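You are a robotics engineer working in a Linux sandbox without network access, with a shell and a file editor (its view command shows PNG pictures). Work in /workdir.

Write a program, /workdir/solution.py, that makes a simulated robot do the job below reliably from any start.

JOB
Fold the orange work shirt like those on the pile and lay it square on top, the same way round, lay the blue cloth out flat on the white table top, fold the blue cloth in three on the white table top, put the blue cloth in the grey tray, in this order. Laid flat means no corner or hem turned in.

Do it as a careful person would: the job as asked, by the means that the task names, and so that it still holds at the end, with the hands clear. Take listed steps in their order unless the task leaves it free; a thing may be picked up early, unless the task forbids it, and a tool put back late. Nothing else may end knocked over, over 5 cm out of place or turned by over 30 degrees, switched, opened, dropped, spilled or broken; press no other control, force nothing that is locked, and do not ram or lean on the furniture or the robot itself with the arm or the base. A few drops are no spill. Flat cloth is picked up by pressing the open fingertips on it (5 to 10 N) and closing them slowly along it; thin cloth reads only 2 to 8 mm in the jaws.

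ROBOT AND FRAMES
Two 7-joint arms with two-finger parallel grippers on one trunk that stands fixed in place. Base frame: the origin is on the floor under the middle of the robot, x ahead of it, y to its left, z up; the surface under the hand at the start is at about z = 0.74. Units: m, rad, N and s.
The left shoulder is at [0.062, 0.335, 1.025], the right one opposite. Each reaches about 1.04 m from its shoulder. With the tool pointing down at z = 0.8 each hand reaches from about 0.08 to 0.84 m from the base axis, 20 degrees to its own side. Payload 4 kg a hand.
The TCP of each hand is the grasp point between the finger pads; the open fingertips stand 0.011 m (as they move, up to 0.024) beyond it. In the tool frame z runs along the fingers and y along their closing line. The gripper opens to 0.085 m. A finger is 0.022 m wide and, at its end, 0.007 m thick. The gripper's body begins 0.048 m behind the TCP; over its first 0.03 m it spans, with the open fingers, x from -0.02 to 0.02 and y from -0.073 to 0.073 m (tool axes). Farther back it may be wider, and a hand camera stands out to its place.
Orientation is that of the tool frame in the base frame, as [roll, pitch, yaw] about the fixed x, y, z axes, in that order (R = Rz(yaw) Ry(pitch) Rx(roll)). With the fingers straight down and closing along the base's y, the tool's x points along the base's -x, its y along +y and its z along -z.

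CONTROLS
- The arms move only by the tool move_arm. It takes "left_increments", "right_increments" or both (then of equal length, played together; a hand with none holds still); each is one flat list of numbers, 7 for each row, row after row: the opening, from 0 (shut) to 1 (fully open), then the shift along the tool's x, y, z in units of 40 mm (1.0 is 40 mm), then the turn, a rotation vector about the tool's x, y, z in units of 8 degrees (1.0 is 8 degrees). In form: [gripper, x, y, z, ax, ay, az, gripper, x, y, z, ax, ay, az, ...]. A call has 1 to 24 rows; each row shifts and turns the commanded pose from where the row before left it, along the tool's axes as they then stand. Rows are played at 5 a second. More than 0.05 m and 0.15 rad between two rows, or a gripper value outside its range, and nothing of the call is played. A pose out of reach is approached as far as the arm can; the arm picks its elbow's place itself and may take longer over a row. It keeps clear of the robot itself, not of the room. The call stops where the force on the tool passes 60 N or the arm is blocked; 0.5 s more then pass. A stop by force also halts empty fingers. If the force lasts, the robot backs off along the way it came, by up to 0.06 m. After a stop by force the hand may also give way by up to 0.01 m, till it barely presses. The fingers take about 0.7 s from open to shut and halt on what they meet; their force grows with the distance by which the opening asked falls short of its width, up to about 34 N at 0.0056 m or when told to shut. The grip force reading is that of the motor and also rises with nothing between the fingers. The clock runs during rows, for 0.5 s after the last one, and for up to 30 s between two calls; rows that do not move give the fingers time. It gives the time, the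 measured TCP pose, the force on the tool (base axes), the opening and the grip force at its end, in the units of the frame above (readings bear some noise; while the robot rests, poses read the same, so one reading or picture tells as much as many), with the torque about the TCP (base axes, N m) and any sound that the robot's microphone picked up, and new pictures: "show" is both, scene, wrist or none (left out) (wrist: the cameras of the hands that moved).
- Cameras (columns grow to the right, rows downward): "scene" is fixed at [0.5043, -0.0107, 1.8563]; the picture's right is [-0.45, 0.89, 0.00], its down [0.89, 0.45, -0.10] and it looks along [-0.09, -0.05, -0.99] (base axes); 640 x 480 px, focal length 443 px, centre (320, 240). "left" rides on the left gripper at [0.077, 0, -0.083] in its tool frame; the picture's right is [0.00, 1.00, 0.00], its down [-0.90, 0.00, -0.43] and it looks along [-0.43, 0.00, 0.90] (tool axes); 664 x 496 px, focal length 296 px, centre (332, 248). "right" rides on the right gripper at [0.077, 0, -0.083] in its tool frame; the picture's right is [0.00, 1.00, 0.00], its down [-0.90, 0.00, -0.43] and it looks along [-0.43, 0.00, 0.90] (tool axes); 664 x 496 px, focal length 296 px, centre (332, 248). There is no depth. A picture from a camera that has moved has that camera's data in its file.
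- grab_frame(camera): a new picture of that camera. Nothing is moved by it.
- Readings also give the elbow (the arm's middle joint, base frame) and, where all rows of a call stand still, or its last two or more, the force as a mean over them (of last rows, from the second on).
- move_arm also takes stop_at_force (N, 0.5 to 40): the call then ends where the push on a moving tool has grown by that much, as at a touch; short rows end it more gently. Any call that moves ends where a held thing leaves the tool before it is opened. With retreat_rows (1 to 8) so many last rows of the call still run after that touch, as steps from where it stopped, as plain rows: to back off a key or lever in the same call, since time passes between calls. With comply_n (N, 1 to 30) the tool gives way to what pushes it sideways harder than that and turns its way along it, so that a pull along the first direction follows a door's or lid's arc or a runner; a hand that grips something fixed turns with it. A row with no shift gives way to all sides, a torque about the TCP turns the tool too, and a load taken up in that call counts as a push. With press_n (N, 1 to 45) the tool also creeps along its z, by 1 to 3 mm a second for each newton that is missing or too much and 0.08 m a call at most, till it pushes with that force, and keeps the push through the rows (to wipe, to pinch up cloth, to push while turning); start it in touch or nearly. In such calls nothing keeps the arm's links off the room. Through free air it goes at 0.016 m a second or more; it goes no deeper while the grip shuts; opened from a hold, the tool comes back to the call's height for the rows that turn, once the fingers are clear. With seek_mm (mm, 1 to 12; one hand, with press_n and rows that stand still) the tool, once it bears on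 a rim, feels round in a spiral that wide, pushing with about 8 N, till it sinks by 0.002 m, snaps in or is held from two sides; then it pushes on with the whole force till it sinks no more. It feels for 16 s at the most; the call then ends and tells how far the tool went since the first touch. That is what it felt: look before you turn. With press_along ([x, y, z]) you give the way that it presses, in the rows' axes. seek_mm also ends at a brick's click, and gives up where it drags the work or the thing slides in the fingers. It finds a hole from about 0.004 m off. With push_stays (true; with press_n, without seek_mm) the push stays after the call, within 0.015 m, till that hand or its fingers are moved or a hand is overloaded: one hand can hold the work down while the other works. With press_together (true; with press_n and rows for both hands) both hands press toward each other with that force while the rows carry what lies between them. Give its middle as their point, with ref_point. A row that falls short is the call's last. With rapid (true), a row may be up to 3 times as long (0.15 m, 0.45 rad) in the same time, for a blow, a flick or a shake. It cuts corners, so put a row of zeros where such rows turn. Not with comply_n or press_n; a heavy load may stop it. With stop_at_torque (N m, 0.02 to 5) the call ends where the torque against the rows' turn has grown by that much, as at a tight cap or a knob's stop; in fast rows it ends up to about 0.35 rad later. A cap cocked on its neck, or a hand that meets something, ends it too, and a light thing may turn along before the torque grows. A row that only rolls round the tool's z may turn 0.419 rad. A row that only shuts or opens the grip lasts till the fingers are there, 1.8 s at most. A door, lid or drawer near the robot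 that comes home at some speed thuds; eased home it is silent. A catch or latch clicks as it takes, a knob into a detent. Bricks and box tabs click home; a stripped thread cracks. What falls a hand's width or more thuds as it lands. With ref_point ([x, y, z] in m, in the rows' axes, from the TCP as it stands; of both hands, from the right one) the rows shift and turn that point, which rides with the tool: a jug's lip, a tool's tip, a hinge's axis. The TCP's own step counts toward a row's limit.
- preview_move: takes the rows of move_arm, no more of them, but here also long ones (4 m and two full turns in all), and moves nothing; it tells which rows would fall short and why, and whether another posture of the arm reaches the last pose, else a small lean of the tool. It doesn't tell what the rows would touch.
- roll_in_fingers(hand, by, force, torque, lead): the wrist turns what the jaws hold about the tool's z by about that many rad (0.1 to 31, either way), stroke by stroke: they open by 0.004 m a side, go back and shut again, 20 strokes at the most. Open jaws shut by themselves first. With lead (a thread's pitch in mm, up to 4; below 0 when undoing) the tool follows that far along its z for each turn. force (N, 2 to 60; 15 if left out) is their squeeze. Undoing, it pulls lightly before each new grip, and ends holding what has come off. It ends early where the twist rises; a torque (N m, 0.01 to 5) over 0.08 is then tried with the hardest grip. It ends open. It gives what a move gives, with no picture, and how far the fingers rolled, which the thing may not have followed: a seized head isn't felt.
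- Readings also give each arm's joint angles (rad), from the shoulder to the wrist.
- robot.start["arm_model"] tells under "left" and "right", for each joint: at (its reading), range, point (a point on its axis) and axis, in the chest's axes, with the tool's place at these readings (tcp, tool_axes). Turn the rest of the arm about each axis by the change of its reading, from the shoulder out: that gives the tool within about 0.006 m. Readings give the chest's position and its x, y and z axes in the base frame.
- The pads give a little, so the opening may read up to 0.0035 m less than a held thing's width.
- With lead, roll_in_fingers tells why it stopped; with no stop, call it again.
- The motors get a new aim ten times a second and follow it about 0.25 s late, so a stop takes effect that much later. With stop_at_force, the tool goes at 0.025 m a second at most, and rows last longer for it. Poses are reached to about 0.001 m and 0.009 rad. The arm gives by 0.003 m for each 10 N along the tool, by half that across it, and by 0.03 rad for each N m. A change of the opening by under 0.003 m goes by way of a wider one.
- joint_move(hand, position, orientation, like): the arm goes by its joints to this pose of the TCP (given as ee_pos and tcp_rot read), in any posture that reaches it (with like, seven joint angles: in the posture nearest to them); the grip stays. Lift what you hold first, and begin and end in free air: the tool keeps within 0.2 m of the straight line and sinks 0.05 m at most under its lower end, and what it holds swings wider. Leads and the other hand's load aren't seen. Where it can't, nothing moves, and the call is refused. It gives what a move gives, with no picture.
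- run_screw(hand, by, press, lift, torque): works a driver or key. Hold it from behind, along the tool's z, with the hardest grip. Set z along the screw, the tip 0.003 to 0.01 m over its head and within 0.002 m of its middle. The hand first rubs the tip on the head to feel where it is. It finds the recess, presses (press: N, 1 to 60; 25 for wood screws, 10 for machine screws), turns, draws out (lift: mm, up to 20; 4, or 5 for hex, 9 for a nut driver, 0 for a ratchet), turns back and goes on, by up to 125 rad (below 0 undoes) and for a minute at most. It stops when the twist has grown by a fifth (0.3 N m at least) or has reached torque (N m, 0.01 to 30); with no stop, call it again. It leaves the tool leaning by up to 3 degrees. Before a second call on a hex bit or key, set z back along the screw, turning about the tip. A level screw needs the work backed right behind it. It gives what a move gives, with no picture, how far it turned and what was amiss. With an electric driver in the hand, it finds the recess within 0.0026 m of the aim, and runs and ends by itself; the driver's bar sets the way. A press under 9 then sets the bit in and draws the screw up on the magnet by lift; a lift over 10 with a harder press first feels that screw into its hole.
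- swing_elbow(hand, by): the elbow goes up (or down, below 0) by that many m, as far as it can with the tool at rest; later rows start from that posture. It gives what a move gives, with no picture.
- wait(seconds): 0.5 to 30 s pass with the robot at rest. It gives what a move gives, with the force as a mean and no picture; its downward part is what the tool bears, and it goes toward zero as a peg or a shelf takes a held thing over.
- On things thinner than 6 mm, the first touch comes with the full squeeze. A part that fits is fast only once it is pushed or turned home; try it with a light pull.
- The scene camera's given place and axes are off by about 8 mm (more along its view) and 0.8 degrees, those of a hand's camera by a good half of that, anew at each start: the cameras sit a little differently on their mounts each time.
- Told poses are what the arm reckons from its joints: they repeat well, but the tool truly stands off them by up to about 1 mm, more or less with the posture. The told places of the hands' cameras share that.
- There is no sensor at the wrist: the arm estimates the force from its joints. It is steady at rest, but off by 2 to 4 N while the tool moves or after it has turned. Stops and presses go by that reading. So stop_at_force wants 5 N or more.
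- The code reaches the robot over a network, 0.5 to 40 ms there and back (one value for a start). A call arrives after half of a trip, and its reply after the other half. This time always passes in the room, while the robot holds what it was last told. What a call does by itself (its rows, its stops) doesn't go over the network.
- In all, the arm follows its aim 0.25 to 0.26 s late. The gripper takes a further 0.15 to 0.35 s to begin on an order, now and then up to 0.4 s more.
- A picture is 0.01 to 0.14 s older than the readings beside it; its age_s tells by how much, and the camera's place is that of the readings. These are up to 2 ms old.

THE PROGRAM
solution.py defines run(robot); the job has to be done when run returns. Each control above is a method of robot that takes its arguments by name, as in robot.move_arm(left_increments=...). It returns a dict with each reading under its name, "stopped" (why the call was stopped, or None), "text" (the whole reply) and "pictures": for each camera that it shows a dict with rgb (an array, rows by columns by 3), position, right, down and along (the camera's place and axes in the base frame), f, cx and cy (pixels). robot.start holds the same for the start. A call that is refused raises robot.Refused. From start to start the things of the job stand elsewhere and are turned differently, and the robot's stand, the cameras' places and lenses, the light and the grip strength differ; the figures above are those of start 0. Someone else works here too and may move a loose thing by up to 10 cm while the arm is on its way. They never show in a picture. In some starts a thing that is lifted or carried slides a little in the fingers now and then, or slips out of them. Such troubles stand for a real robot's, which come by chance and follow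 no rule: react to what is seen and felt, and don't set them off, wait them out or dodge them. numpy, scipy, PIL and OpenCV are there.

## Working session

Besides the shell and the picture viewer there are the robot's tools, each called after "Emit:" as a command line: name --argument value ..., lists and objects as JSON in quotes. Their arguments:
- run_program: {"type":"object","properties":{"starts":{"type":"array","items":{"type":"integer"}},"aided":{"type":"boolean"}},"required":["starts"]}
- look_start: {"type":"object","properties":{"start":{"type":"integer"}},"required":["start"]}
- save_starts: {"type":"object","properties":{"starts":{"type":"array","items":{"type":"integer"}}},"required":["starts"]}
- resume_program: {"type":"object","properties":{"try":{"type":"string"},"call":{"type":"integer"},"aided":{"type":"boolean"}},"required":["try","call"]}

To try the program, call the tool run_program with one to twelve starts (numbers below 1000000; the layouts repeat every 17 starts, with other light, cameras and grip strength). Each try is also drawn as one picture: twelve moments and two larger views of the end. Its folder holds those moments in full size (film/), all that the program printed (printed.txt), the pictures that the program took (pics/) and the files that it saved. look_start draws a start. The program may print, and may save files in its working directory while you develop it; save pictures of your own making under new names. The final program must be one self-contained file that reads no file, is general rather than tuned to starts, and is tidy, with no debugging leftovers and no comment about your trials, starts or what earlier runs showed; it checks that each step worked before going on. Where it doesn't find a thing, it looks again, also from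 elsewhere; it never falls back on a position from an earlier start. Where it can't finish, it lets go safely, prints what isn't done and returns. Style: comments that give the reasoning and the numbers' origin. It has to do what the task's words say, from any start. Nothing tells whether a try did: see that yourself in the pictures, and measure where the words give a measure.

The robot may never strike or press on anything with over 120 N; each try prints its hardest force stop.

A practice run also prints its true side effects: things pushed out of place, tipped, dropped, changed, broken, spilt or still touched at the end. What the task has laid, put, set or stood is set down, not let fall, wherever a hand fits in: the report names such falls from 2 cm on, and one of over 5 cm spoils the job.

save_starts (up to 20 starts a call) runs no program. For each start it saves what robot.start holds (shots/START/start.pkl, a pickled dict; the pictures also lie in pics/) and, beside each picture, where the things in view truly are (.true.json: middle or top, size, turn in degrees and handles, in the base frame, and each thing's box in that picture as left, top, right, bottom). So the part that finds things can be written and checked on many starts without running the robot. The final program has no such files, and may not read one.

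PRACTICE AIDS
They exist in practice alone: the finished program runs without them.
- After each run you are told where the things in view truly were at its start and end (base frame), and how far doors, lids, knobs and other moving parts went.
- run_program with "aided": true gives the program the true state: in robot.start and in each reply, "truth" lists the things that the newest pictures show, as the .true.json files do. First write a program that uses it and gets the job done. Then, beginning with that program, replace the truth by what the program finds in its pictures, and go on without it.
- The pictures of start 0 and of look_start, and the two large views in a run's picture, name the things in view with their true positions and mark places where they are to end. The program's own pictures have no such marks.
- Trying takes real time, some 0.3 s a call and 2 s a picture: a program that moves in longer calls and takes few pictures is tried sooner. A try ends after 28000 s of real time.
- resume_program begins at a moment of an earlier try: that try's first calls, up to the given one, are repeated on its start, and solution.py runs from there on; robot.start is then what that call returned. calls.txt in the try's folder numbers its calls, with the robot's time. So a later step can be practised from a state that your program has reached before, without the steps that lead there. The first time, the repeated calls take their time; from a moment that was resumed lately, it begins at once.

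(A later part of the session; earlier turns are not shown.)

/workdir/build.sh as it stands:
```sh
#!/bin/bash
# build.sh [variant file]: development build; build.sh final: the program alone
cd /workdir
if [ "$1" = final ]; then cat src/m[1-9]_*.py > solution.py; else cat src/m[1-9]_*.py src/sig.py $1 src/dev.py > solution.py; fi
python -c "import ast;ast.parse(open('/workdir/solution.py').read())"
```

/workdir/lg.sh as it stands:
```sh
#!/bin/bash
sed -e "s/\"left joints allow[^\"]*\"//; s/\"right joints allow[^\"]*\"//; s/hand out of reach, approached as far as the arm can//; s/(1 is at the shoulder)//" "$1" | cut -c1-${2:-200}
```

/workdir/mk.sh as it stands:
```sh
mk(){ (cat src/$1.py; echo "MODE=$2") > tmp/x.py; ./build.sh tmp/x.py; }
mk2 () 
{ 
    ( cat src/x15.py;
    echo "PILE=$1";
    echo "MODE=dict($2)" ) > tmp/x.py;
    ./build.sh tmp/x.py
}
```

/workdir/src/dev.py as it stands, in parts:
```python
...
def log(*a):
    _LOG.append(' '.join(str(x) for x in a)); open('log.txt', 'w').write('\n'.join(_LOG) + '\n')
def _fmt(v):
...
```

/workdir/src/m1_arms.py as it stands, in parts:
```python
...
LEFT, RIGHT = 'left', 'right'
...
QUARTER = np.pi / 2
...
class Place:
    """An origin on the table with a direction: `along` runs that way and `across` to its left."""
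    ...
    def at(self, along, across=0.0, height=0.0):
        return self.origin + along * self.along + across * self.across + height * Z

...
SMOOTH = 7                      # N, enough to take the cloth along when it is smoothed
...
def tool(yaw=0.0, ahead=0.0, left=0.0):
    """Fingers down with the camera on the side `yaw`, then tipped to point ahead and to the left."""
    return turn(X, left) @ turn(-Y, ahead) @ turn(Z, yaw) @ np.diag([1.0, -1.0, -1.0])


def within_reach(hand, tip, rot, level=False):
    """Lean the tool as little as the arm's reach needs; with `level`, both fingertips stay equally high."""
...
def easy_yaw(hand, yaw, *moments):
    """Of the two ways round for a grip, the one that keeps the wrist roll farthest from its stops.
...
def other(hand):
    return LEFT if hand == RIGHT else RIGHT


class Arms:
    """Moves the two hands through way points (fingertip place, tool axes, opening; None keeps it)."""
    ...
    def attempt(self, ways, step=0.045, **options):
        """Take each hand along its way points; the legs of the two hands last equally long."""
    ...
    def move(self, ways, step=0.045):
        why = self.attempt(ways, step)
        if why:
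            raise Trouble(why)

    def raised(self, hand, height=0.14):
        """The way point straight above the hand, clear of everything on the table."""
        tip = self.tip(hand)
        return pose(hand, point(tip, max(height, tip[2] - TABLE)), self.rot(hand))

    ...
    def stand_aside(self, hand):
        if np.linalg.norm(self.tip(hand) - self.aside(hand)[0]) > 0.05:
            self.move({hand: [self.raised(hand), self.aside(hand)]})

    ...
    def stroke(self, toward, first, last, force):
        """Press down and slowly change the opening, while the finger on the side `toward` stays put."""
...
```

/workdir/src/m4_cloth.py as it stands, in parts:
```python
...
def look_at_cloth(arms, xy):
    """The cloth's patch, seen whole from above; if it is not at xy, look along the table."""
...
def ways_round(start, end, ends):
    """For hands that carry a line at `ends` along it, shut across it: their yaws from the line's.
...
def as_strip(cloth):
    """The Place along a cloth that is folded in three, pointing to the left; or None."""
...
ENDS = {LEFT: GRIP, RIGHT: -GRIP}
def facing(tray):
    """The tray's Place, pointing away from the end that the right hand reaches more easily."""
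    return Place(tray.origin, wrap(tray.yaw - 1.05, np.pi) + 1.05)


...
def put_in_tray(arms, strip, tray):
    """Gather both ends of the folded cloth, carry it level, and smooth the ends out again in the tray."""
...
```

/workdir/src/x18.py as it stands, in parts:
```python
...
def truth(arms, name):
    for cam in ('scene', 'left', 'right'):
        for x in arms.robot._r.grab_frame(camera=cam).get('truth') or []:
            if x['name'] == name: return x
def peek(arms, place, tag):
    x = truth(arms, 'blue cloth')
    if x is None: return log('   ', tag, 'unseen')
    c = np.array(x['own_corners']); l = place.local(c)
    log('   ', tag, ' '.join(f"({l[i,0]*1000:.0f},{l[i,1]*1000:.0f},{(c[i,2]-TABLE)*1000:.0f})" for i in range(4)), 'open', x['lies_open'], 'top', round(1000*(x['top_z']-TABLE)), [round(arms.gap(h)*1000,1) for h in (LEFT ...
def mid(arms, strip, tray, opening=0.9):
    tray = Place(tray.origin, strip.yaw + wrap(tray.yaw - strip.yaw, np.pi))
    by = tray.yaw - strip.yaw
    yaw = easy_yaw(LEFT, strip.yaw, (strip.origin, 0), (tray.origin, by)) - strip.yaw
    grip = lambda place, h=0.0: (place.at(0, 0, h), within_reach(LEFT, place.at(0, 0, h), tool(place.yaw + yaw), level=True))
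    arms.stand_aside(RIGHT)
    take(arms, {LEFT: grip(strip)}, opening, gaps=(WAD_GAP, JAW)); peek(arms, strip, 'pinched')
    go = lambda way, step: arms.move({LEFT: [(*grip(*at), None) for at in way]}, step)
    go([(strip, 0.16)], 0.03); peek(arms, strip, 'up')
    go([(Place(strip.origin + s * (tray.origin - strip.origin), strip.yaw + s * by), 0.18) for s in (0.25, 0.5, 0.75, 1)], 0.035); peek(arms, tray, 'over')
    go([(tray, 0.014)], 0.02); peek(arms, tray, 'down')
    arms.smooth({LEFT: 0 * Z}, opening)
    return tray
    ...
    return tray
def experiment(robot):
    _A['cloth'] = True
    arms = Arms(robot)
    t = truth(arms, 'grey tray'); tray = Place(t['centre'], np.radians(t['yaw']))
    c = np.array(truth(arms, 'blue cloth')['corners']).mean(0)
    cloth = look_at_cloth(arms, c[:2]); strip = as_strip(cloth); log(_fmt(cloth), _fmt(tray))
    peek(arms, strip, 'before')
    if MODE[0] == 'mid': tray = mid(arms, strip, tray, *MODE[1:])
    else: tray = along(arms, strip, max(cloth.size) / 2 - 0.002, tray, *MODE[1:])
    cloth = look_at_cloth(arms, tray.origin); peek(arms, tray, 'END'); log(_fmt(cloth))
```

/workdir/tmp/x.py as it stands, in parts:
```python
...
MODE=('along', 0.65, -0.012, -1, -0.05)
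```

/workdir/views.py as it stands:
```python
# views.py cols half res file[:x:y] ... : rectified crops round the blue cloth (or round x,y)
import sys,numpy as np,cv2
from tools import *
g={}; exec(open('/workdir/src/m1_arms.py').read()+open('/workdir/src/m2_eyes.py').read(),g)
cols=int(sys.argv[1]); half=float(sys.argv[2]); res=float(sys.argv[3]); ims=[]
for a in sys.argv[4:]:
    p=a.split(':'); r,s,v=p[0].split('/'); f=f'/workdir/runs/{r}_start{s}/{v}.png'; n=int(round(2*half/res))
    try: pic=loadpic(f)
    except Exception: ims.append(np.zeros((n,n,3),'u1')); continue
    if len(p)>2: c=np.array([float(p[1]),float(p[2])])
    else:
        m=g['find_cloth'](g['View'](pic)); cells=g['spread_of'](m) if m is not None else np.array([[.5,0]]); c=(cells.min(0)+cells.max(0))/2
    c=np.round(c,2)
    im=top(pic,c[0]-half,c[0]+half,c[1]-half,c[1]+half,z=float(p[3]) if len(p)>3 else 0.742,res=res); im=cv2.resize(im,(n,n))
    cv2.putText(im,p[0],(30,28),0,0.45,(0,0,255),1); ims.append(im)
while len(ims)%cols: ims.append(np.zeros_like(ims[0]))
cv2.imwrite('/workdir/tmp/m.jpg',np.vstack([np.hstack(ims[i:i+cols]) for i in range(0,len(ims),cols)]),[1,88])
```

Emit:
resume_program --try "063_start78" --call 47 --aided true

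```text
start 78: the program ran to its end; ended at 159 s after 19 calls; force stops 0; side effects: none; picture: runs/070_start78/film.png
truly, at the start (base frame, m): orange work shirt middle [0.595, -0.25, 0.742], its own corners (two of the hem, then the upper outer ends) [[0.228, -0.001, 0.742], [0.228, -0.499, 0.742], [0.777, -0.612, 0.741], [0.777, 0.112, 0.741]], the middle of its top edge [0.909, -0.25, 0.742], 100% lying open; blue cloth middle [0.368, 0.157, 0.754], its own corners [[0.287, 0.232, 0.742], [0.334, 0.155, 0.741], [0.346, 0.034, 0.741], [0.442, 0.134, 0.787]], 39% lying open; white table top top [0.58, -0.25, 0.74], turned -90.0 degrees; wash tray top [0.53, 0.23, 0.744], turned -90.0 degrees; grey tray middle [0.53, 0.23, 0.757], turned -90.0 degrees
truly, at the end (base frame, m): orange work shirt middle [0.774, -0.715, 0.771], its own corners (two of the hem, then the upper outer ends) [[0.736, -0.591, 0.747], [0.578, -0.612, 0.742], [0.765, -0.548, 0.741], [0.774, -0.665, 0.753]], the middle of its top edge [0.848, -0.682, 0.767], 18% lying open; blue cloth middle [0.521, 0.226, 0.756], its own corners [[0.5, 0.316, 0.745], [0.499, 0.186, 0.745], [0.57, 0.11, 0.749], [0.574, 0.331, 0.745]], 31% lying open; white table top top [0.58, -0.25, 0.74], turned -90.0 degrees; wash tray top [0.53, 0.23, 0.744], turned -90.0 degrees; grey tray middle [0.53, 0.23, 0.757], turned -90.0 degrees; folded orange work shirt middle [0.387, -0.686, 0.769], turned -89.0 degrees; folded orange work shirt middle [0.405, -0.693, 0.749], turned -91.0 degrees
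```

```bash
cd /workdir; ./lg.sh $(ls -d runs/* | tail -1)/log.txt | grep -v "^  v"; . ./mk.sh; mk x18 "('along', 0.9, 0.008, 0)"
```

```text
Cloth(P(0.393,-0.170,15.2) sh 0.374 size 0.100 0.272 dent 0.004 miss 0.011 [1.4, 1.9, 1.7] False) P(0.530,0.230,-90.0)
    before (124,50,1) (-132,49,1) (-130,-50,1) (131,-20,14) open 0.37 top 23 [18.4, 85.1]
  stroke 0.90>0.00 l[0.399, -0.171, 0.745] gap 7.7 5.7s
    pinched (119,49,1) (-124,45,1) (-119,-54,1) (122,-27,10) open 0.29 top 34 [7.7, 85.1]
    up (72,31,72) (-46,36,75) (-73,-49,96) (57,-46,92) open 0.16 top 185 [4.0, 85.1]
    over (65,28,95) (-51,38,102) (-81,-47,121) (50,-44,111) open 0.17 top 210 [4.0, 85.1]
    down (83,24,5) (-39,28,5) (-116,-41,9) (62,-43,5) open 0.21 top 54 [4.0, 85.1]
  stroke 0.00>0.90 l[0.53, 0.23, 0.738] gap 77.6 5.4s
    END (86,30,5) (-44,31,5) (-120,-40,9) (101,-44,5) open 0.31 top 43 [84.0, 85.1]
Cloth(P(0.524,0.226,-3.0) sh 0.331 size 0.235 0.115 dent 0.012 miss 0.021 [1.3, 2.2] False)
real 96
```

Emit:
resume_program --try "063_start78" --call 47 --aided true

```text
start 78: the program ran to its end; ended at 162 s after 18 calls; force stops 0; side effects: none; picture: runs/071_start78/film.png
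truly, at the start (base frame, m): orange work shirt middle [0.595, -0.25, 0.742], its own corners (two of the hem, then the upper outer ends) [[0.228, -0.001, 0.742], [0.228, -0.499, 0.742], [0.777, -0.612, 0.741], [0.777, 0.112, 0.741]], the middle of its top edge [0.909, -0.25, 0.742], 100% lying open; blue cloth middle [0.368, 0.157, 0.754], its own corners [[0.287, 0.232, 0.742], [0.334, 0.155, 0.741], [0.346, 0.034, 0.741], [0.442, 0.134, 0.787]], 39% lying open; white table top top [0.58, -0.25, 0.74], turned -90.0 degrees; wash tray top [0.53, 0.23, 0.744], turned -90.0 degrees; grey tray middle [0.53, 0.23, 0.757], turned -90.0 degrees
truly, at the end (base frame, m): orange work shirt middle [0.774, -0.715, 0.771], its own corners (two of the hem, then the upper outer ends) [[0.736, -0.591, 0.747], [0.578, -0.612, 0.742], [0.765, -0.548, 0.741], [0.774, -0.665, 0.753]], the middle of its top edge [0.848, -0.682, 0.767], 18% lying open; blue cloth middle [0.525, 0.228, 0.748], its own corners [[0.476, 0.346, 0.745], [0.503, 0.139, 0.745], [0.586, 0.112, 0.745], [0.54, 0.358, 0.746]], 34% lying open; white table top top [0.58, -0.25, 0.74], turned -90.0 degrees; wash tray top [0.527, 0.222, 0.744], turned -91.0 degrees; grey tray middle [0.527, 0.222, 0.757], turned -91.0 degrees; folded orange work shirt middle [0.387, -0.686, 0.769], turned -89.0 degrees; folded orange work shirt middle [0.405, -0.693, 0.749], turned -91.0 degrees
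```

```bash
cd /workdir; ./lg.sh $(ls -d runs/* | tail -1)/log.txt | grep -v "^  v"; . ./mk.sh; mk x18 "('along', 0.65, -0.012, -1, -0.05)"
```

```text
Cloth(P(0.393,-0.170,15.3) sh 0.374 size 0.100 0.272 dent 0.004 miss 0.011 [1.5, 2.4, 1.8, 1.7] False) P(0.530,0.230,-90.0)
    before (124,49,1) (-132,49,1) (-130,-50,1) (131,-20,14) open 0.37 top 23 [18.4, 85.1]
  stroke 0.90>0.00 l[0.376, -0.097, 0.746] gap 7.7 r[0.415, -0.245, 0.744] gap 7.2 14.0s
    pinched (87,45,1) (-109,47,1) (-101,-51,5) (89,-20,3) open 0.27 top 32 [7.7, 7.2]
    up (86,47,78) (-88,51,51) (-102,-47,84) (86,-17,78) open 0.26 top 112 [6.4, 7.2]
    over (84,47,121) (-93,45,83) (-102,-53,118) (83,-19,119) open 0.26 top 153 [6.4, 6.7]
    down (89,47,10) (-75,34,5) (-99,-50,15) (89,-18,12) open 0.27 top 42 [6.7, 6.7]
  stroke 0.00>0.90 l[0.529, 0.345, 0.739] gap 77.6 r[0.531, 0.117, 0.738] gap 76.5 4.9s
    END (116,54,5) (-91,27,5) (-118,-56,5) (128,-10,6) open 0.34 top 31 [82.9, 76.8]
Cloth(P(0.531,0.221,3.9) sh 0.373 size 0.102 0.269 dent 0.007 miss 0.014 [1.6, 2.7] False)
real 152
```

Emit:
resume_program --try "063_start78" --call 47 --aided true

```text
start 78: the program ran to its end; ended at 152 s after 18 calls; force stops 0; side effects: none; picture: runs/072_start78/film.png
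truly, at the start (base frame, m): orange work shirt middle [0.595, -0.25, 0.742], its own corners (two of the hem, then the upper outer ends) [[0.228, -0.001, 0.742], [0.228, -0.499, 0.742], [0.777, -0.612, 0.741], [0.777, 0.112, 0.741]], the middle of its top edge [0.909, -0.25, 0.742], 100% lying open; blue cloth middle [0.368, 0.157, 0.754], its own corners [[0.287, 0.232, 0.742], [0.334, 0.155, 0.741], [0.346, 0.034, 0.741], [0.442, 0.134, 0.787]], 39% lying open; white table top top [0.58, -0.25, 0.74], turned -90.0 degrees; wash tray top [0.53, 0.23, 0.744], turned -90.0 degrees; grey tray middle [0.53, 0.23, 0.757], turned -90.0 degrees
truly, at the end (base frame, m): orange work shirt middle [0.774, -0.715, 0.771], its own corners (two of the hem, then the upper outer ends) [[0.736, -0.591, 0.747], [0.578, -0.612, 0.742], [0.765, -0.548, 0.741], [0.774, -0.665, 0.753]], the middle of its top edge [0.848, -0.682, 0.767], 18% lying open; blue cloth middle [0.532, 0.233, 0.749], its own corners [[0.514, 0.371, 0.745], [0.511, 0.104, 0.745], [0.579, 0.108, 0.747], [0.541, 0.352, 0.774]], 38% lying open; white table top top [0.58, -0.25, 0.74], turned -90.0 degrees; wash tray top [0.53, 0.229, 0.744], turned -90.0 degrees; grey tray middle [0.53, 0.229, 0.757], turned -90.0 degrees; folded orange work shirt middle [0.387, -0.686, 0.769], turned -89.0 degrees; folded orange work shirt middle [0.405, -0.693, 0.749], turned -91.0 degrees
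```

```bash
cd /workdir; ./lg.sh $(ls -d runs/* | tail -1)/log.txt | grep -v "^  v"; ls -d runs/* | tail -3
```

```text
Cloth(P(0.393,-0.170,15.3) sh 0.374 size 0.100 0.272 dent 0.004 miss 0.011 [1.5, 2.4, 1.8, 1.7] False) P(0.530,0.230,-90.0)
    before (124,49,1) (-132,49,1) (-130,-50,1) (131,-20,14) open 0.37 top 23 [18.4, 85.1]
  stroke 0.65>0.00 l[0.372, -0.082, 0.744] gap 3.2 r[0.419, -0.258, 0.744] gap 11.5 4.2s
    pinched (117,44,1) (-129,46,1) (-113,-44,14) (90,-6,32) open 0.32 top 32 [3.2, 11.5]
    up (130,24,27) (-128,18,10) (-108,-44,90) (91,-2,114) open 0.3 top 114 [3.2, 11.5]
    over (122,35,67) (-128,16,40) (-110,-42,123) (90,-1,149) open 0.31 top 149 [3.2, 11.5]
    down (141,13,5) (-124,20,5) (-111,-44,22) (89,-2,42) open 0.35 top 42 [3.2, 11.5]
  stroke 0.00>0.65 l[0.531, 0.348, 0.752] gap 55.2 r[0.532, 0.112, 0.745] gap 56.3 4.1s
    END (141,16,5) (-126,19,5) (-122,-49,7) (122,-11,34) open 0.38 top 34 [83.2, 55.7]
Cloth(P(0.529,0.233,2.7) sh 0.398 size 0.104 0.275 dent 0.006 miss 0.017 [1.9, 2.3, 1.7] False)
real 74
runs/070_start78
runs/071_start78
runs/072_start78
```

```bash
cd /workdir; ls runs/071_start78/*.png; python views.py 5 0.19 0.00125 071/78/v01 070/78/v02 071/78/v02 072/78/v02 063/78/v12
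```

```text
runs/071_start78/film.png
runs/071_start78/v01.png
runs/071_start78/v02.png
```

View /workdir/tmp/m.jpg

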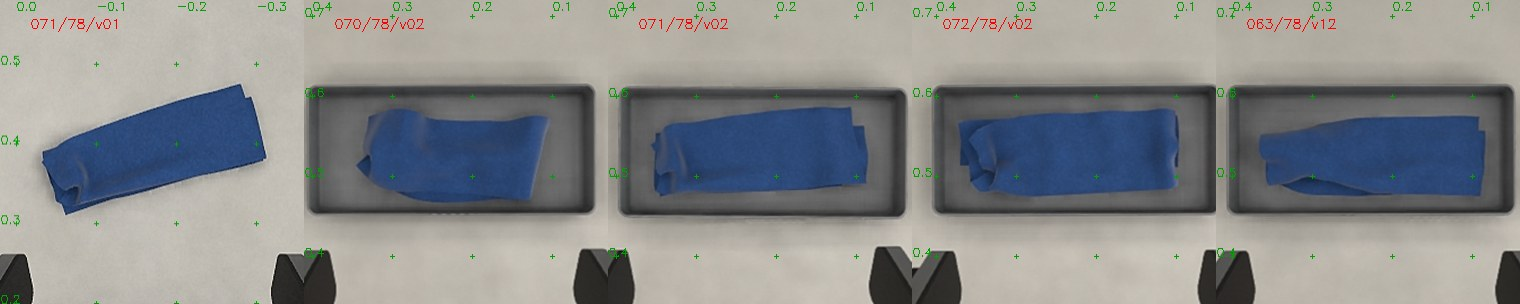

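```bash
cd /workdir; . ./mk.sh; mk x18 "('along', 1.0, 0.008, 0, 0.0, 8, 'sym')"
```

```text
(no output)
```

Emit:
resume_program --try "063_start78" --call 47 --aided true

```text
start 78: the program ran to its end; ended at 198 s after 22 calls; force stops 0; side effects: none; picture: runs/073_start78/film.png
truly, at the start (base frame, m): orange work shirt middle [0.595, -0.25, 0.742], its own corners (two of the hem, then the upper outer ends) [[0.228, -0.001, 0.742], [0.228, -0.499, 0.742], [0.777, -0.612, 0.741], [0.777, 0.112, 0.741]], the middle of its top edge [0.909, -0.25, 0.742], 100% lying open; blue cloth middle [0.368, 0.157, 0.754], its own corners [[0.287, 0.232, 0.742], [0.334, 0.155, 0.741], [0.346, 0.034, 0.741], [0.442, 0.134, 0.787]], 39% lying open; white table top top [0.58, -0.25, 0.74], turned -90.0 degrees; wash tray top [0.53, 0.23, 0.744], turned -90.0 degrees; grey tray middle [0.53, 0.23, 0.757], turned -90.0 degrees
truly, at the end (base frame, m): orange work shirt middle [0.774, -0.715, 0.771], its own corners (two of the hem, then the upper outer ends) [[0.736, -0.591, 0.747], [0.578, -0.612, 0.742], [0.765, -0.548, 0.741], [0.774, -0.665, 0.753]], the middle of its top edge [0.848, -0.682, 0.767], 18% lying open; blue cloth middle [0.529, 0.226, 0.752], its own corners [[0.484, 0.333, 0.745], [0.512, 0.197, 0.745], [0.586, 0.129, 0.75], [0.563, 0.345, 0.748]], 29% lying open; white table top top [0.58, -0.25, 0.74], turned -90.0 degrees; wash tray top [0.53, 0.23, 0.744], turned -90.0 degrees; grey tray middle [0.53, 0.23, 0.757], turned -90.0 degrees; folded orange work shirt middle [0.387, -0.686, 0.769], turned -89.0 degrees; folded orange work shirt middle [0.405, -0.693, 0.749], turned -91.0 degrees
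```

Emit:
resume_program --try "063_start52" --call 45 --aided true

```text
start 52: the program ran to its end; ended at 165 s after 19 calls; force stops 0; side effects: none; picture: runs/074_start52/film.png
truly, at the start (base frame, m): orange work shirt middle [0.645, -0.15, 0.742], its own corners (two of the hem, then the upper outer ends) [[0.278, 0.099, 0.742], [0.278, -0.399, 0.742], [0.827, -0.512, 0.741], [0.827, 0.212, 0.741]], the middle of its top edge [0.959, -0.15, 0.742], 100% lying open; blue cloth middle [0.418, 0.257, 0.754], its own corners [[0.337, 0.332, 0.742], [0.384, 0.255, 0.741], [0.396, 0.134, 0.741], [0.492, 0.234, 0.787]], 39% lying open; white table top top [0.63, -0.15, 0.74], turned -90.0 degrees; wash tray top [0.58, 0.33, 0.744], turned -90.0 degrees; grey tray middle [0.58, 0.33, 0.757], turned -90.0 degrees
truly, at the end (base frame, m): orange work shirt middle [0.779, -0.666, 0.771], its own corners (two of the hem, then the upper outer ends) [[0.703, -0.555, 0.742], [0.668, -0.598, 0.741], [0.763, -0.533, 0.741], [0.733, -0.512, 0.743]], the middle of its top edge [0.793, -0.586, 0.749], 17% lying open; blue cloth middle [0.584, 0.33, 0.752], its own corners [[0.547, 0.443, 0.745], [0.632, 0.245, 0.746], [0.591, 0.21, 0.764], [0.612, 0.446, 0.749]], 33% lying open; white table top top [0.63, -0.15, 0.74], turned -90.0 degrees; wash tray top [0.58, 0.33, 0.744], turned -90.0 degrees; folded orange work shirt middle [0.437, -0.586, 0.769], turned -89.0 degrees; folded orange work shirt middle [0.455, -0.593, 0.749], turned -91.0 degrees; grey tray middle [0.58, 0.33, 0.757], turned -90.0 degrees
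```

```bash
cd /workdir; for d in $(ls -d runs/* | tail -2); do ./lg.sh $d/log.txt | grep -v "^  v"; done;  python views.py 5 0.19 0.00125 073/78/v01 073/78/v02 074/52/v01 074/52/v02 063/52/v12
```

```text
Cloth(P(0.394,-0.170,15.2) sh 0.374 size 0.100 0.272 dent 0.004 miss 0.011 [1.4, 2.6, 2.0, 1.7] False) P(0.530,0.230,-90.0)
    before (124,50,1) (-132,49,1) (-130,-50,1) (131,-20,14) open 0.37 top 23 [18.4, 85.1]
  !c4 ['stopped in row 20 (right hand): the held thing left the tool; the commanded pose is now the measured one'] [ 0.376 -0.095  0.768] [ 0.416 -0.245  0.768]
  !c5 ['stopped in row 11 (right hand): the held thing left the tool; the commanded pose is now the measured one'] [ 0.374 -0.089  0.766] [ 0.416 -0.25   0.763]
  !c6 ['stopped in row 7 (right hand): the held thing left the tool; the commanded pose is now the measured one'] [ 0.375 -0.094  0.758] [ 0.416 -0.247  0.76 ]
  !c7 ['stopped in row 6 (right hand): the held thing left the tool; the commanded pose is now the measured one'] [ 0.376 -0.095  0.758] [ 0.416 -0.248  0.759]
    pinched (101,36,1) (-111,41,1) (-90,-52,14) (87,-25,5) open 0.28 top 39 [6.1, 8.0]
    up (93,44,68) (-75,46,45) (-94,-50,86) (86,-23,84) open 0.25 top 120 [4.5, 7.7]
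    over (90,43,111) (-81,42,75) (-95,-51,116) (84,-24,127) open 0.24 top 161 [4.5, 7.2]
    down (96,42,5) (-43,22,5) (-90,-53,22) (86,-24,15) open 0.25 top 50 [4.5, 7.7]
  stroke 0.00>1.00 l[0.53, 0.314, 0.734] gap 86.1 r[0.535, 0.146, 0.733] gap 86.4 13.3s
    END (103,46,5) (-33,18,5) (-101,-56,10) (115,-33,8) open 0.29 top 34 [84.8, 85.1]
Cloth(P(0.532,0.226,4.9) sh 0.312 size 0.105 0.230 dent 0.010 miss 0.012 [2.2, 1.9] False)
real 313
Cloth(P(0.421,-0.108,29.8) sh 0.382 size 0.097 0.267 dent 0.001 miss 0.004 [1.1, 1.2, 1.0, 0.9] False) P(0.580,0.330,-90.0)
    before (131,36,1) (-126,35,1) (-130,-29,6) (132,-29,7) open 0.4 top 7 [18.9, 84.8]
  stroke 1.00>0.00 l[0.382, -0.039, 0.745] gap 12.0 r[0.462, -0.177, 0.745] gap 4.0 10.5s
    pinched (96,35,1) (-102,32,1) (-85,-30,7) (99,-28,3) open 0.27 top 27 [12.0, 4.0]
    up (93,32,63) (-110,-8,1) (-89,-27,90) (101,-25,72) open 0.26 top 105 [12.0, 3.6]
    over (94,31,95) (-92,-46,39) (-92,-23,136) (101,-25,104) open 0.25 top 138 [12.0, 3.6]
    down (100,32,5) (-94,-43,5) (-92,-24,35) (103,-29,8) open 0.29 top 36 [12.0, 3.6]
  stroke 0.00>1.00 l[0.582, 0.409, 0.734] gap 86.1 10.3s
  stroke 0.00>1.00 r[0.581, 0.248, 0.74] gap 85.3 5.5s
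    END (113,33,5) (-85,-52,6) (-120,-11,24) (116,-32,9) open 0.33 top 36 [84.8, 85.3]
Cloth(P(0.585,0.335,3.2) sh 0.355 size 0.103 0.249 dent 0.007 miss 0.016 [2.3, 1.5, 1.2, 0.7] False)
real 112
```

View /workdir/tmp/m.jpg

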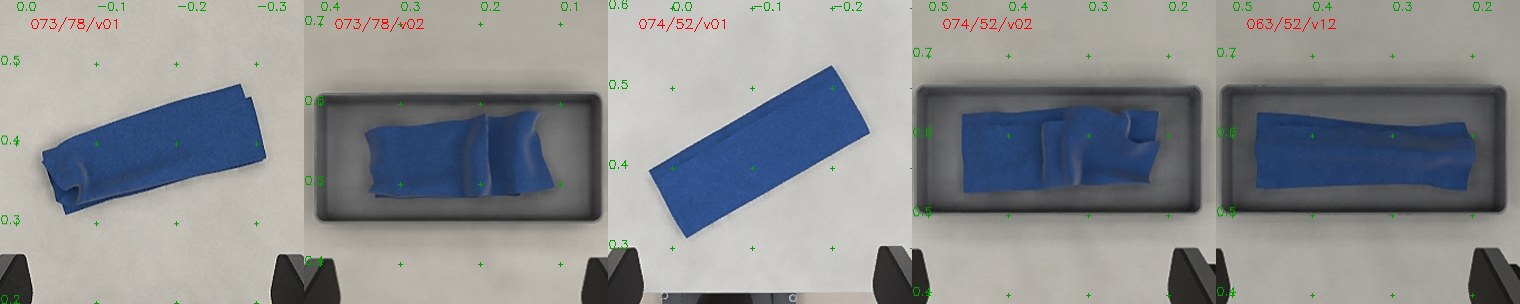

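```bash
cd /workdir; python - <<'EOF'
s=open('src/x18.py').read()
s=s[:s.index('def mid(')]+'''
def experiment(robot):
    global SMOOTH
    _A['cloth'] = True
    arms = Arms(robot)
    t = truth(arms, 'grey tray'); tray = facing(Place(t['centre'], np.radians(t['yaw'])))
    c = np.array(truth(arms, 'blue cloth')['corners']).mean(0)
    cloth = look_at_cloth(arms, c[:2]); strip = as_strip(cloth); log(_fmt(cloth), _fmt(tray))
    peek(arms, strip, 'before')
    yaws = ways_round(strip, tray, ENDS)
    globals().update(MODE[0])
    put_in_tray(arms, strip, tray)
    arms.move({h: [arms.raised(h, 0.07)] for h in ENDS}); peek(arms, tray, 'put')
    for kind, far, opening, force in MODE[1:]:
        def grip(h, z):
            tip = tray.at(np.sign(ENDS[h]) * far, 0, z)
            yaw = tray.yaw + yaws[h] if kind == 'spread' else easy_yaw(h, tray.yaw + QUARTER, (tip, 0))
            return tip, within_reach(h, tip, tool(yaw), level=True), 0.0 if kind == 'spread' else opening
        for hands in ([ENDS] if far > 0.08 else [[LEFT], [RIGHT]] if far else [[LEFT]]):
            if len(hands) == 1: arms.stand_aside(other(hands[0]))
            arms.move({h: [arms.raised(h, 0.07), grip(h, 0.07), grip(h, 0.016)] for h in hands})
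            if kind == 'spread': arms.stroke(dict.fromkeys(hands, 0 * Z), 0.0, opening, force)
            else: arms.attempt({h: [(None, None, None)] * 6 for h in hands}, press_n=force)
            arms.move({h: [arms.raised(h, 0.07)] for h in hands})
        peek(arms, tray, f'{kind} {far}')
    cloth = look_at_cloth(arms, tray.origin); peek(arms, tray, 'END'); log(_fmt(cloth))
'''
open('src/x19.py','w').write(s)
EOF
. ./mk.sh; mk x19 "({}, ('pat', 0.085, 0.5, 10), ('pat', 0, 0.5, 10), ('spread', 0.1, 0.6, 7), ('spread', 0, 0.6, 7))"
```

```text
(no output)
```

Emit:
resume_program --try "063_start52" --call 45 --aided true

```text
start 52: the program ran to its end; ended at 196 s after 35 calls; force stops 0; side effects: none; picture: runs/075_start52/film.png
truly, at the start (base frame, m): orange work shirt middle [0.645, -0.15, 0.742], its own corners (two of the hem, then the upper outer ends) [[0.278, 0.099, 0.742], [0.278, -0.399, 0.742], [0.827, -0.512, 0.741], [0.827, 0.212, 0.741]], the middle of its top edge [0.959, -0.15, 0.742], 100% lying open; blue cloth middle [0.418, 0.257, 0.754], its own corners [[0.337, 0.332, 0.742], [0.384, 0.255, 0.741], [0.396, 0.134, 0.741], [0.492, 0.234, 0.787]], 39% lying open; white table top top [0.63, -0.15, 0.74], turned -90.0 degrees; wash tray top [0.58, 0.33, 0.744], turned -90.0 degrees; grey tray middle [0.58, 0.33, 0.757], turned -90.0 degrees
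truly, at the end (base frame, m): orange work shirt middle [0.779, -0.666, 0.771], its own corners (two of the hem, then the upper outer ends) [[0.703, -0.555, 0.742], [0.668, -0.598, 0.741], [0.763, -0.533, 0.741], [0.733, -0.512, 0.743]], the middle of its top edge [0.793, -0.586, 0.749], 17% lying open; blue cloth middle [0.565, 0.332, 0.748], its own corners [[0.578, 0.458, 0.745], [0.516, 0.219, 0.745], [0.588, 0.204, 0.755], [0.611, 0.453, 0.754]], 38% lying open; white table top top [0.63, -0.15, 0.74], turned -90.0 degrees; wash tray top [0.58, 0.33, 0.744], turned -90.0 degrees; folded orange work shirt middle [0.437, -0.586, 0.769], turned -89.0 degrees; folded orange work shirt middle [0.455, -0.593, 0.749], turned -91.0 degrees; grey tray middle [0.58, 0.33, 0.757], turned -90.0 degrees
```

```bash
cd /workdir; for d in $(ls -d runs/* | tail -1); do ./lg.sh $d/log.txt | grep -v "^  v"; done; . ./mk.sh; mk x19 "({'SMOOTH': 16},)"
```

```text
Cloth(P(0.421,-0.108,29.9) sh 0.382 size 0.097 0.267 dent 0.001 miss 0.004 [1.1, 1.1, 1.1, 0.8] False) P(0.580,0.330,90.0)
    before (131,36,1) (-126,35,1) (-130,-29,6) (132,-29,7) open 0.4 top 7 [18.9, 84.8]
  stroke 0.90>0.00 l[0.374, -0.028, 0.744] gap 6.3 r[0.469, -0.189, 0.744] gap 5.3 10.5s
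  holds [6.1, 5.3]
  stroke 0.00>0.90 l[0.581, 0.424, 0.737] gap 77.7 r[0.582, 0.235, 0.744] gap 76.9 5.7s
    put (129,3,5) (-116,42,5) (-129,-24,17) (129,-35,15) open 0.35 top 28 [77.3, 76.9]
    pat 0.085 (129,1,5) (-113,43,5) (-129,-30,13) (131,-35,13) open 0.37 top 17 [42.4, 42.4]
    pat 0 (129,1,5) (-113,43,5) (-129,-30,13) (131,-35,13) open 0.37 top 17 [42.4, 42.4]
  stroke 0.00>0.60 l[0.581, 0.428, 0.744] gap 52.1 r[0.58, 0.231, 0.746] gap 51.7 4.7s
    spread 0.1 (127,-21,5) (-108,56,5) (-130,-15,15) (122,-57,12) open 0.38 top 18 [51.2, 50.8]
  stroke 0.00>0.60 l[0.581, 0.329, 0.744] gap 52.1 6.0s
    spread 0 (128,2,5) (-111,64,5) (-126,-8,15) (123,-31,14) open 0.38 top 17 [51.2, 50.8]
    END (128,2,5) (-111,64,5) (-126,-8,15) (123,-31,14) open 0.38 top 17 [82.7, 50.8]
Cloth(P(0.562,0.337,-7.3) sh 0.400 size 0.277 0.105 dent 0.005 miss 0.012 [1.5, 1.5, 1.0, 1.4] False)
real 233
```

Emit:
resume_program --try "063_start52" --call 45 --aided true

```text
start 52: the program ran to its end; ended at 161 s after 18 calls; force stops 0; side effects: none; picture: runs/076_start52/film.png
truly, at the start (base frame, m): orange work shirt middle [0.645, -0.15, 0.742], its own corners (two of the hem, then the upper outer ends) [[0.278, 0.099, 0.742], [0.278, -0.399, 0.742], [0.827, -0.512, 0.741], [0.827, 0.212, 0.741]], the middle of its top edge [0.959, -0.15, 0.742], 100% lying open; blue cloth middle [0.418, 0.257, 0.754], its own corners [[0.337, 0.332, 0.742], [0.384, 0.255, 0.741], [0.396, 0.134, 0.741], [0.492, 0.234, 0.787]], 39% lying open; white table top top [0.63, -0.15, 0.74], turned -90.0 degrees; wash tray top [0.58, 0.33, 0.744], turned -90.0 degrees; grey tray middle [0.58, 0.33, 0.757], turned -90.0 degrees
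truly, at the end (base frame, m): orange work shirt middle [0.779, -0.666, 0.771], its own corners (two of the hem, then the upper outer ends) [[0.703, -0.555, 0.742], [0.668, -0.598, 0.741], [0.763, -0.533, 0.741], [0.733, -0.512, 0.743]], the middle of its top edge [0.793, -0.586, 0.749], 17% lying open; blue cloth middle [0.582, 0.329, 0.75], its own corners [[0.567, 0.455, 0.745], [0.537, 0.215, 0.745], [0.611, 0.199, 0.754], [0.608, 0.456, 0.756]], 36% lying open; white table top top [0.63, -0.15, 0.74], turned -90.0 degrees; wash tray top [0.58, 0.33, 0.744], turned -90.0 degrees; folded orange work shirt middle [0.437, -0.586, 0.769], turned -89.0 degrees; folded orange work shirt middle [0.455, -0.593, 0.749], turned -91.0 degrees; grey tray middle [0.58, 0.33, 0.757], turned -90.0 degrees
```

```bash
cd /workdir; for d in $(ls -d runs/* | tail -1); do ./lg.sh $d/log.txt | grep -v "^  v"; done; ls runs/075*/*.png runs/076*/*.png;  python views.py 3 0.19 0.001 075/52/v04 076/52/v04 063/52/v12
```

```text
Cloth(P(0.421,-0.108,29.7) sh 0.382 size 0.097 0.266 dent 0.001 miss 0.004 [1.1, 1.1, 1.1, 0.8] False) P(0.580,0.330,90.0)
    before (131,36,1) (-126,35,1) (-129,-29,6) (132,-29,7) open 0.4 top 7 [18.9, 84.8]
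  stroke 0.90>0.00 l[0.375, -0.028, 0.744] gap 6.1 r[0.468, -0.191, 0.744] gap 4.8 8.3s
  holds [5.3, 4.8]
  stroke 0.00>0.90 l[0.583, 0.424, 0.728] gap 81.3 r[0.584, 0.237, 0.739] gap 78.8 10.3s
  !c10 ['stopped in row 2 (left hand): the held thing left the tool; the commanded pose is now the measured one'] [0.584 0.423 0.788] [0.578 0.226 0.774]
    put (125,13,5) (-115,43,5) (-131,-31,14) (126,-28,16) open 0.36 top 29 [77.3, 76.9]
    END (125,13,5) (-115,43,5) (-131,-31,14) (126,-28,16) open 0.36 top 29 [84.8, 76.9]
Cloth(P(0.582,0.335,0.0) sh 0.368 size 0.094 0.280 dent 0.003 miss 0.011 [1.2, 1.9, 1.4] False)
real 137
runs/075_start52/film.png
runs/075_start52/v01.png
runs/075_start52/v02.png
runs/075_start52/v03.png
runs/075_start52/v04.png
runs/076_start52/film.png
runs/076_start52/v01.png
runs/076_start52/v02.png
runs/076_start52/v03.png
runs/076_start52/v04.png
```

View /workdir/tmp/m.jpg

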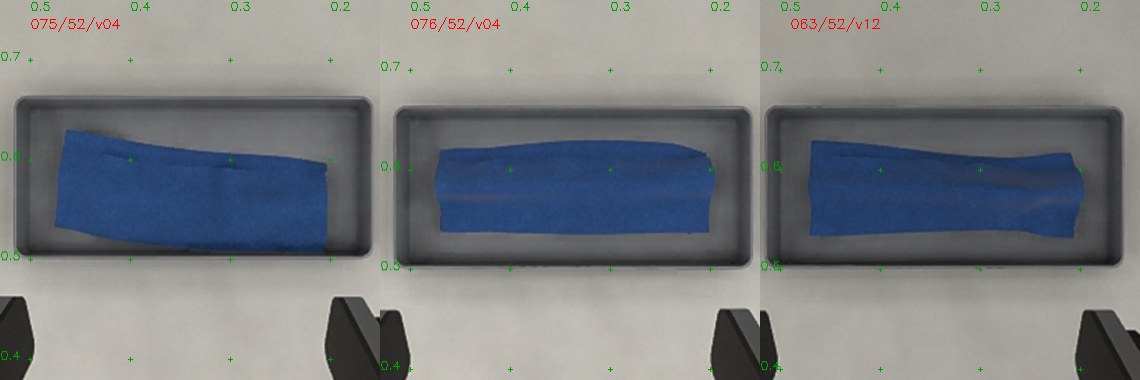

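```bash
cd /workdir; for r in runs/061_* runs/063_* runs/065_* runs/054_*; do echo "== $r"; grep "stroke 0\.[345][0-9]>0.00\|fold_in_three\|hang_by" -A0 $r/log.txt | grep -v "^--\|0\.5[05]>" | sed -e 's/\[[0-9., -]*\] gap//g' | cut -c1-60 | tr '\n' '|'; echo;  grep -A1 fold_in_three $r/log.txt | grep -o "top0.*"; done
```

```text
== runs/061_start39
  stroke 0.42>0.00 l 8.4 r 1.5 3.3s|[98s c36] hang_by_hem ((C(0.403,0.190,0.9),C(0.233,-0.009,1.|  stroke 0.42>0.00 l 1.5 3.9s|[147s c54] hang_by_point () -> None|  stroke 0.42>0.00 r 2.1 4.1s|[236s c89] hang_by_point () -> None|  stroke 0.42>0.00 r 5.1 9.7s|[334s c125] hang_by_point () -> None|
== runs/061_start49
  stroke 0.42>0.00 l 2.3 r 2.8 3.4s|[100s c37] hang_by_hem ((C(0.620,0.014,1.5),C(0.373,-0.031,0|  stroke 0.42>0.00 l 6.9 r 5.5 3.3s|  stroke 0.48>0.00 l 5.5 r 6.4 3.5s|  stroke 0.38>0.00 l 2.3 r 2.3 3.1s|[150s c57] fold_in_three () -> None|
top0.754 open0.38 
== runs/061_start53
  stroke 0.42>0.00 l 2.3 r 3.1 3.4s|[80s c28] fold_in_three () -> None|
top0.752 open0.39 
== runs/061_start61
  stroke 0.42>0.00 l 4.8 r 8.1 3.3s|  stroke 0.42>0.00 l 2.4 r 3.6 3.3s|  stroke 0.48>0.00 r 5.1 3.5s|  stroke 0.38>0.00 r 2.4 3.1s|[193s c83] fold_in_three () -> None|
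top0.757 open0.4 
== runs/063_start52
  stroke 0.42>0.00 l 2.7 r 0.0 3.3s|  stroke 0.48>0.00 r 4.4 3.5s|  stroke 0.38>0.00 r 2.3 3.1s|[117s c43] fold_in_three () -> None|
top0.747 open0.4 
== runs/063_start56
  stroke 0.42>0.00 l 2.4 r 1.6 3.3s|[105s c37] fold_in_three () -> None|
top0.769 open0.37 
== runs/063_start66
  stroke 0.42>0.00 l 2.4 r 0.0 3.3s|  stroke 0.48>0.00 r 2.4 3.6s|[108s c39] fold_in_three () -> None|
top0.757 open0.38 
== runs/063_start78
  stroke 0.42>0.00 l 1.6 r 0.0 3.3s|  stroke 0.48>0.00 r 8.3 3.5s|  stroke 0.38>0.00 r 0.0 3.1s|  stroke 0.54>0.00 r 2.4 3.7s|[123s c45] fold_in_three () -> None|
top0.763 open0.37 
== runs/065_start100
  stroke 0.42>0.00 l 0.0 r 0.0 3.3s|  stroke 0.48>0.00 l 1.1 r 2.9 3.6s|[300s c89] fold_in_three () -> None|
top0.76 open0.34 
== runs/065_start101
  stroke 0.42>0.00 l 1.4 r 2.0 3.3s|[292s c88] fold_in_three () -> None|
top0.768 open0.41 
== runs/065_start102
  stroke 0.42>0.00 l 0.0 r 0.0 3.3s|  stroke 0.48>0.00 l 6.7 r 6.7 3.5s|  stroke 0.38>0.00 l 4.3 r 4.3 3.6s|  stroke 0.54>0.00 l 3.6 r 6.0 3.7s|[329s c107] fold_in_three () -> None|
top0.774 open0.34 
== runs/065_start103
  stroke 0.42>0.00 l 0.0 r 0.0 3.4s|  stroke 0.48>0.00 l 5.2 r 2.4 3.5s|  stroke 0.38>0.00 l 0.0 3.1s|  stroke 0.54>0.00 l 2.4 3.8s|[276s c90] fold_in_three () -> None|
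top0.764 open0.37 
== runs/054_start19

== runs/054_start22

== runs/054_start27
  stroke 0.42>0.00 l 4.7 r 1.5 3.3s|  stroke 0.48>0.00 l 4.0 3.5s|  stroke 0.38>0.00 l 2.5 3.1s|[117s c42] fold_in_three () -> None|
top0.761 open0.39 
== runs/054_start31
  stroke 0.42>0.00 l 1.9 r 1.9 3.4s|[100s c35] fold_in_three () -> None|  stroke 0.42>0.00 l 1.9 r 1.7 3.8s|[129s c47] hang_by_hem ((C(0.654,-0.128,1.2),C(0.508,0.085,1|  stroke 0.42>0.00 l 1.9 r 0.0 3.4s|  stroke 0.48>0.00 r 6.0 3.5s|  stroke 0.38>0.00 r 2.4 3.1s|[188s c70] fold_in_three () -> None|
top0.767 open0.45
top0.771 open0.39 
```

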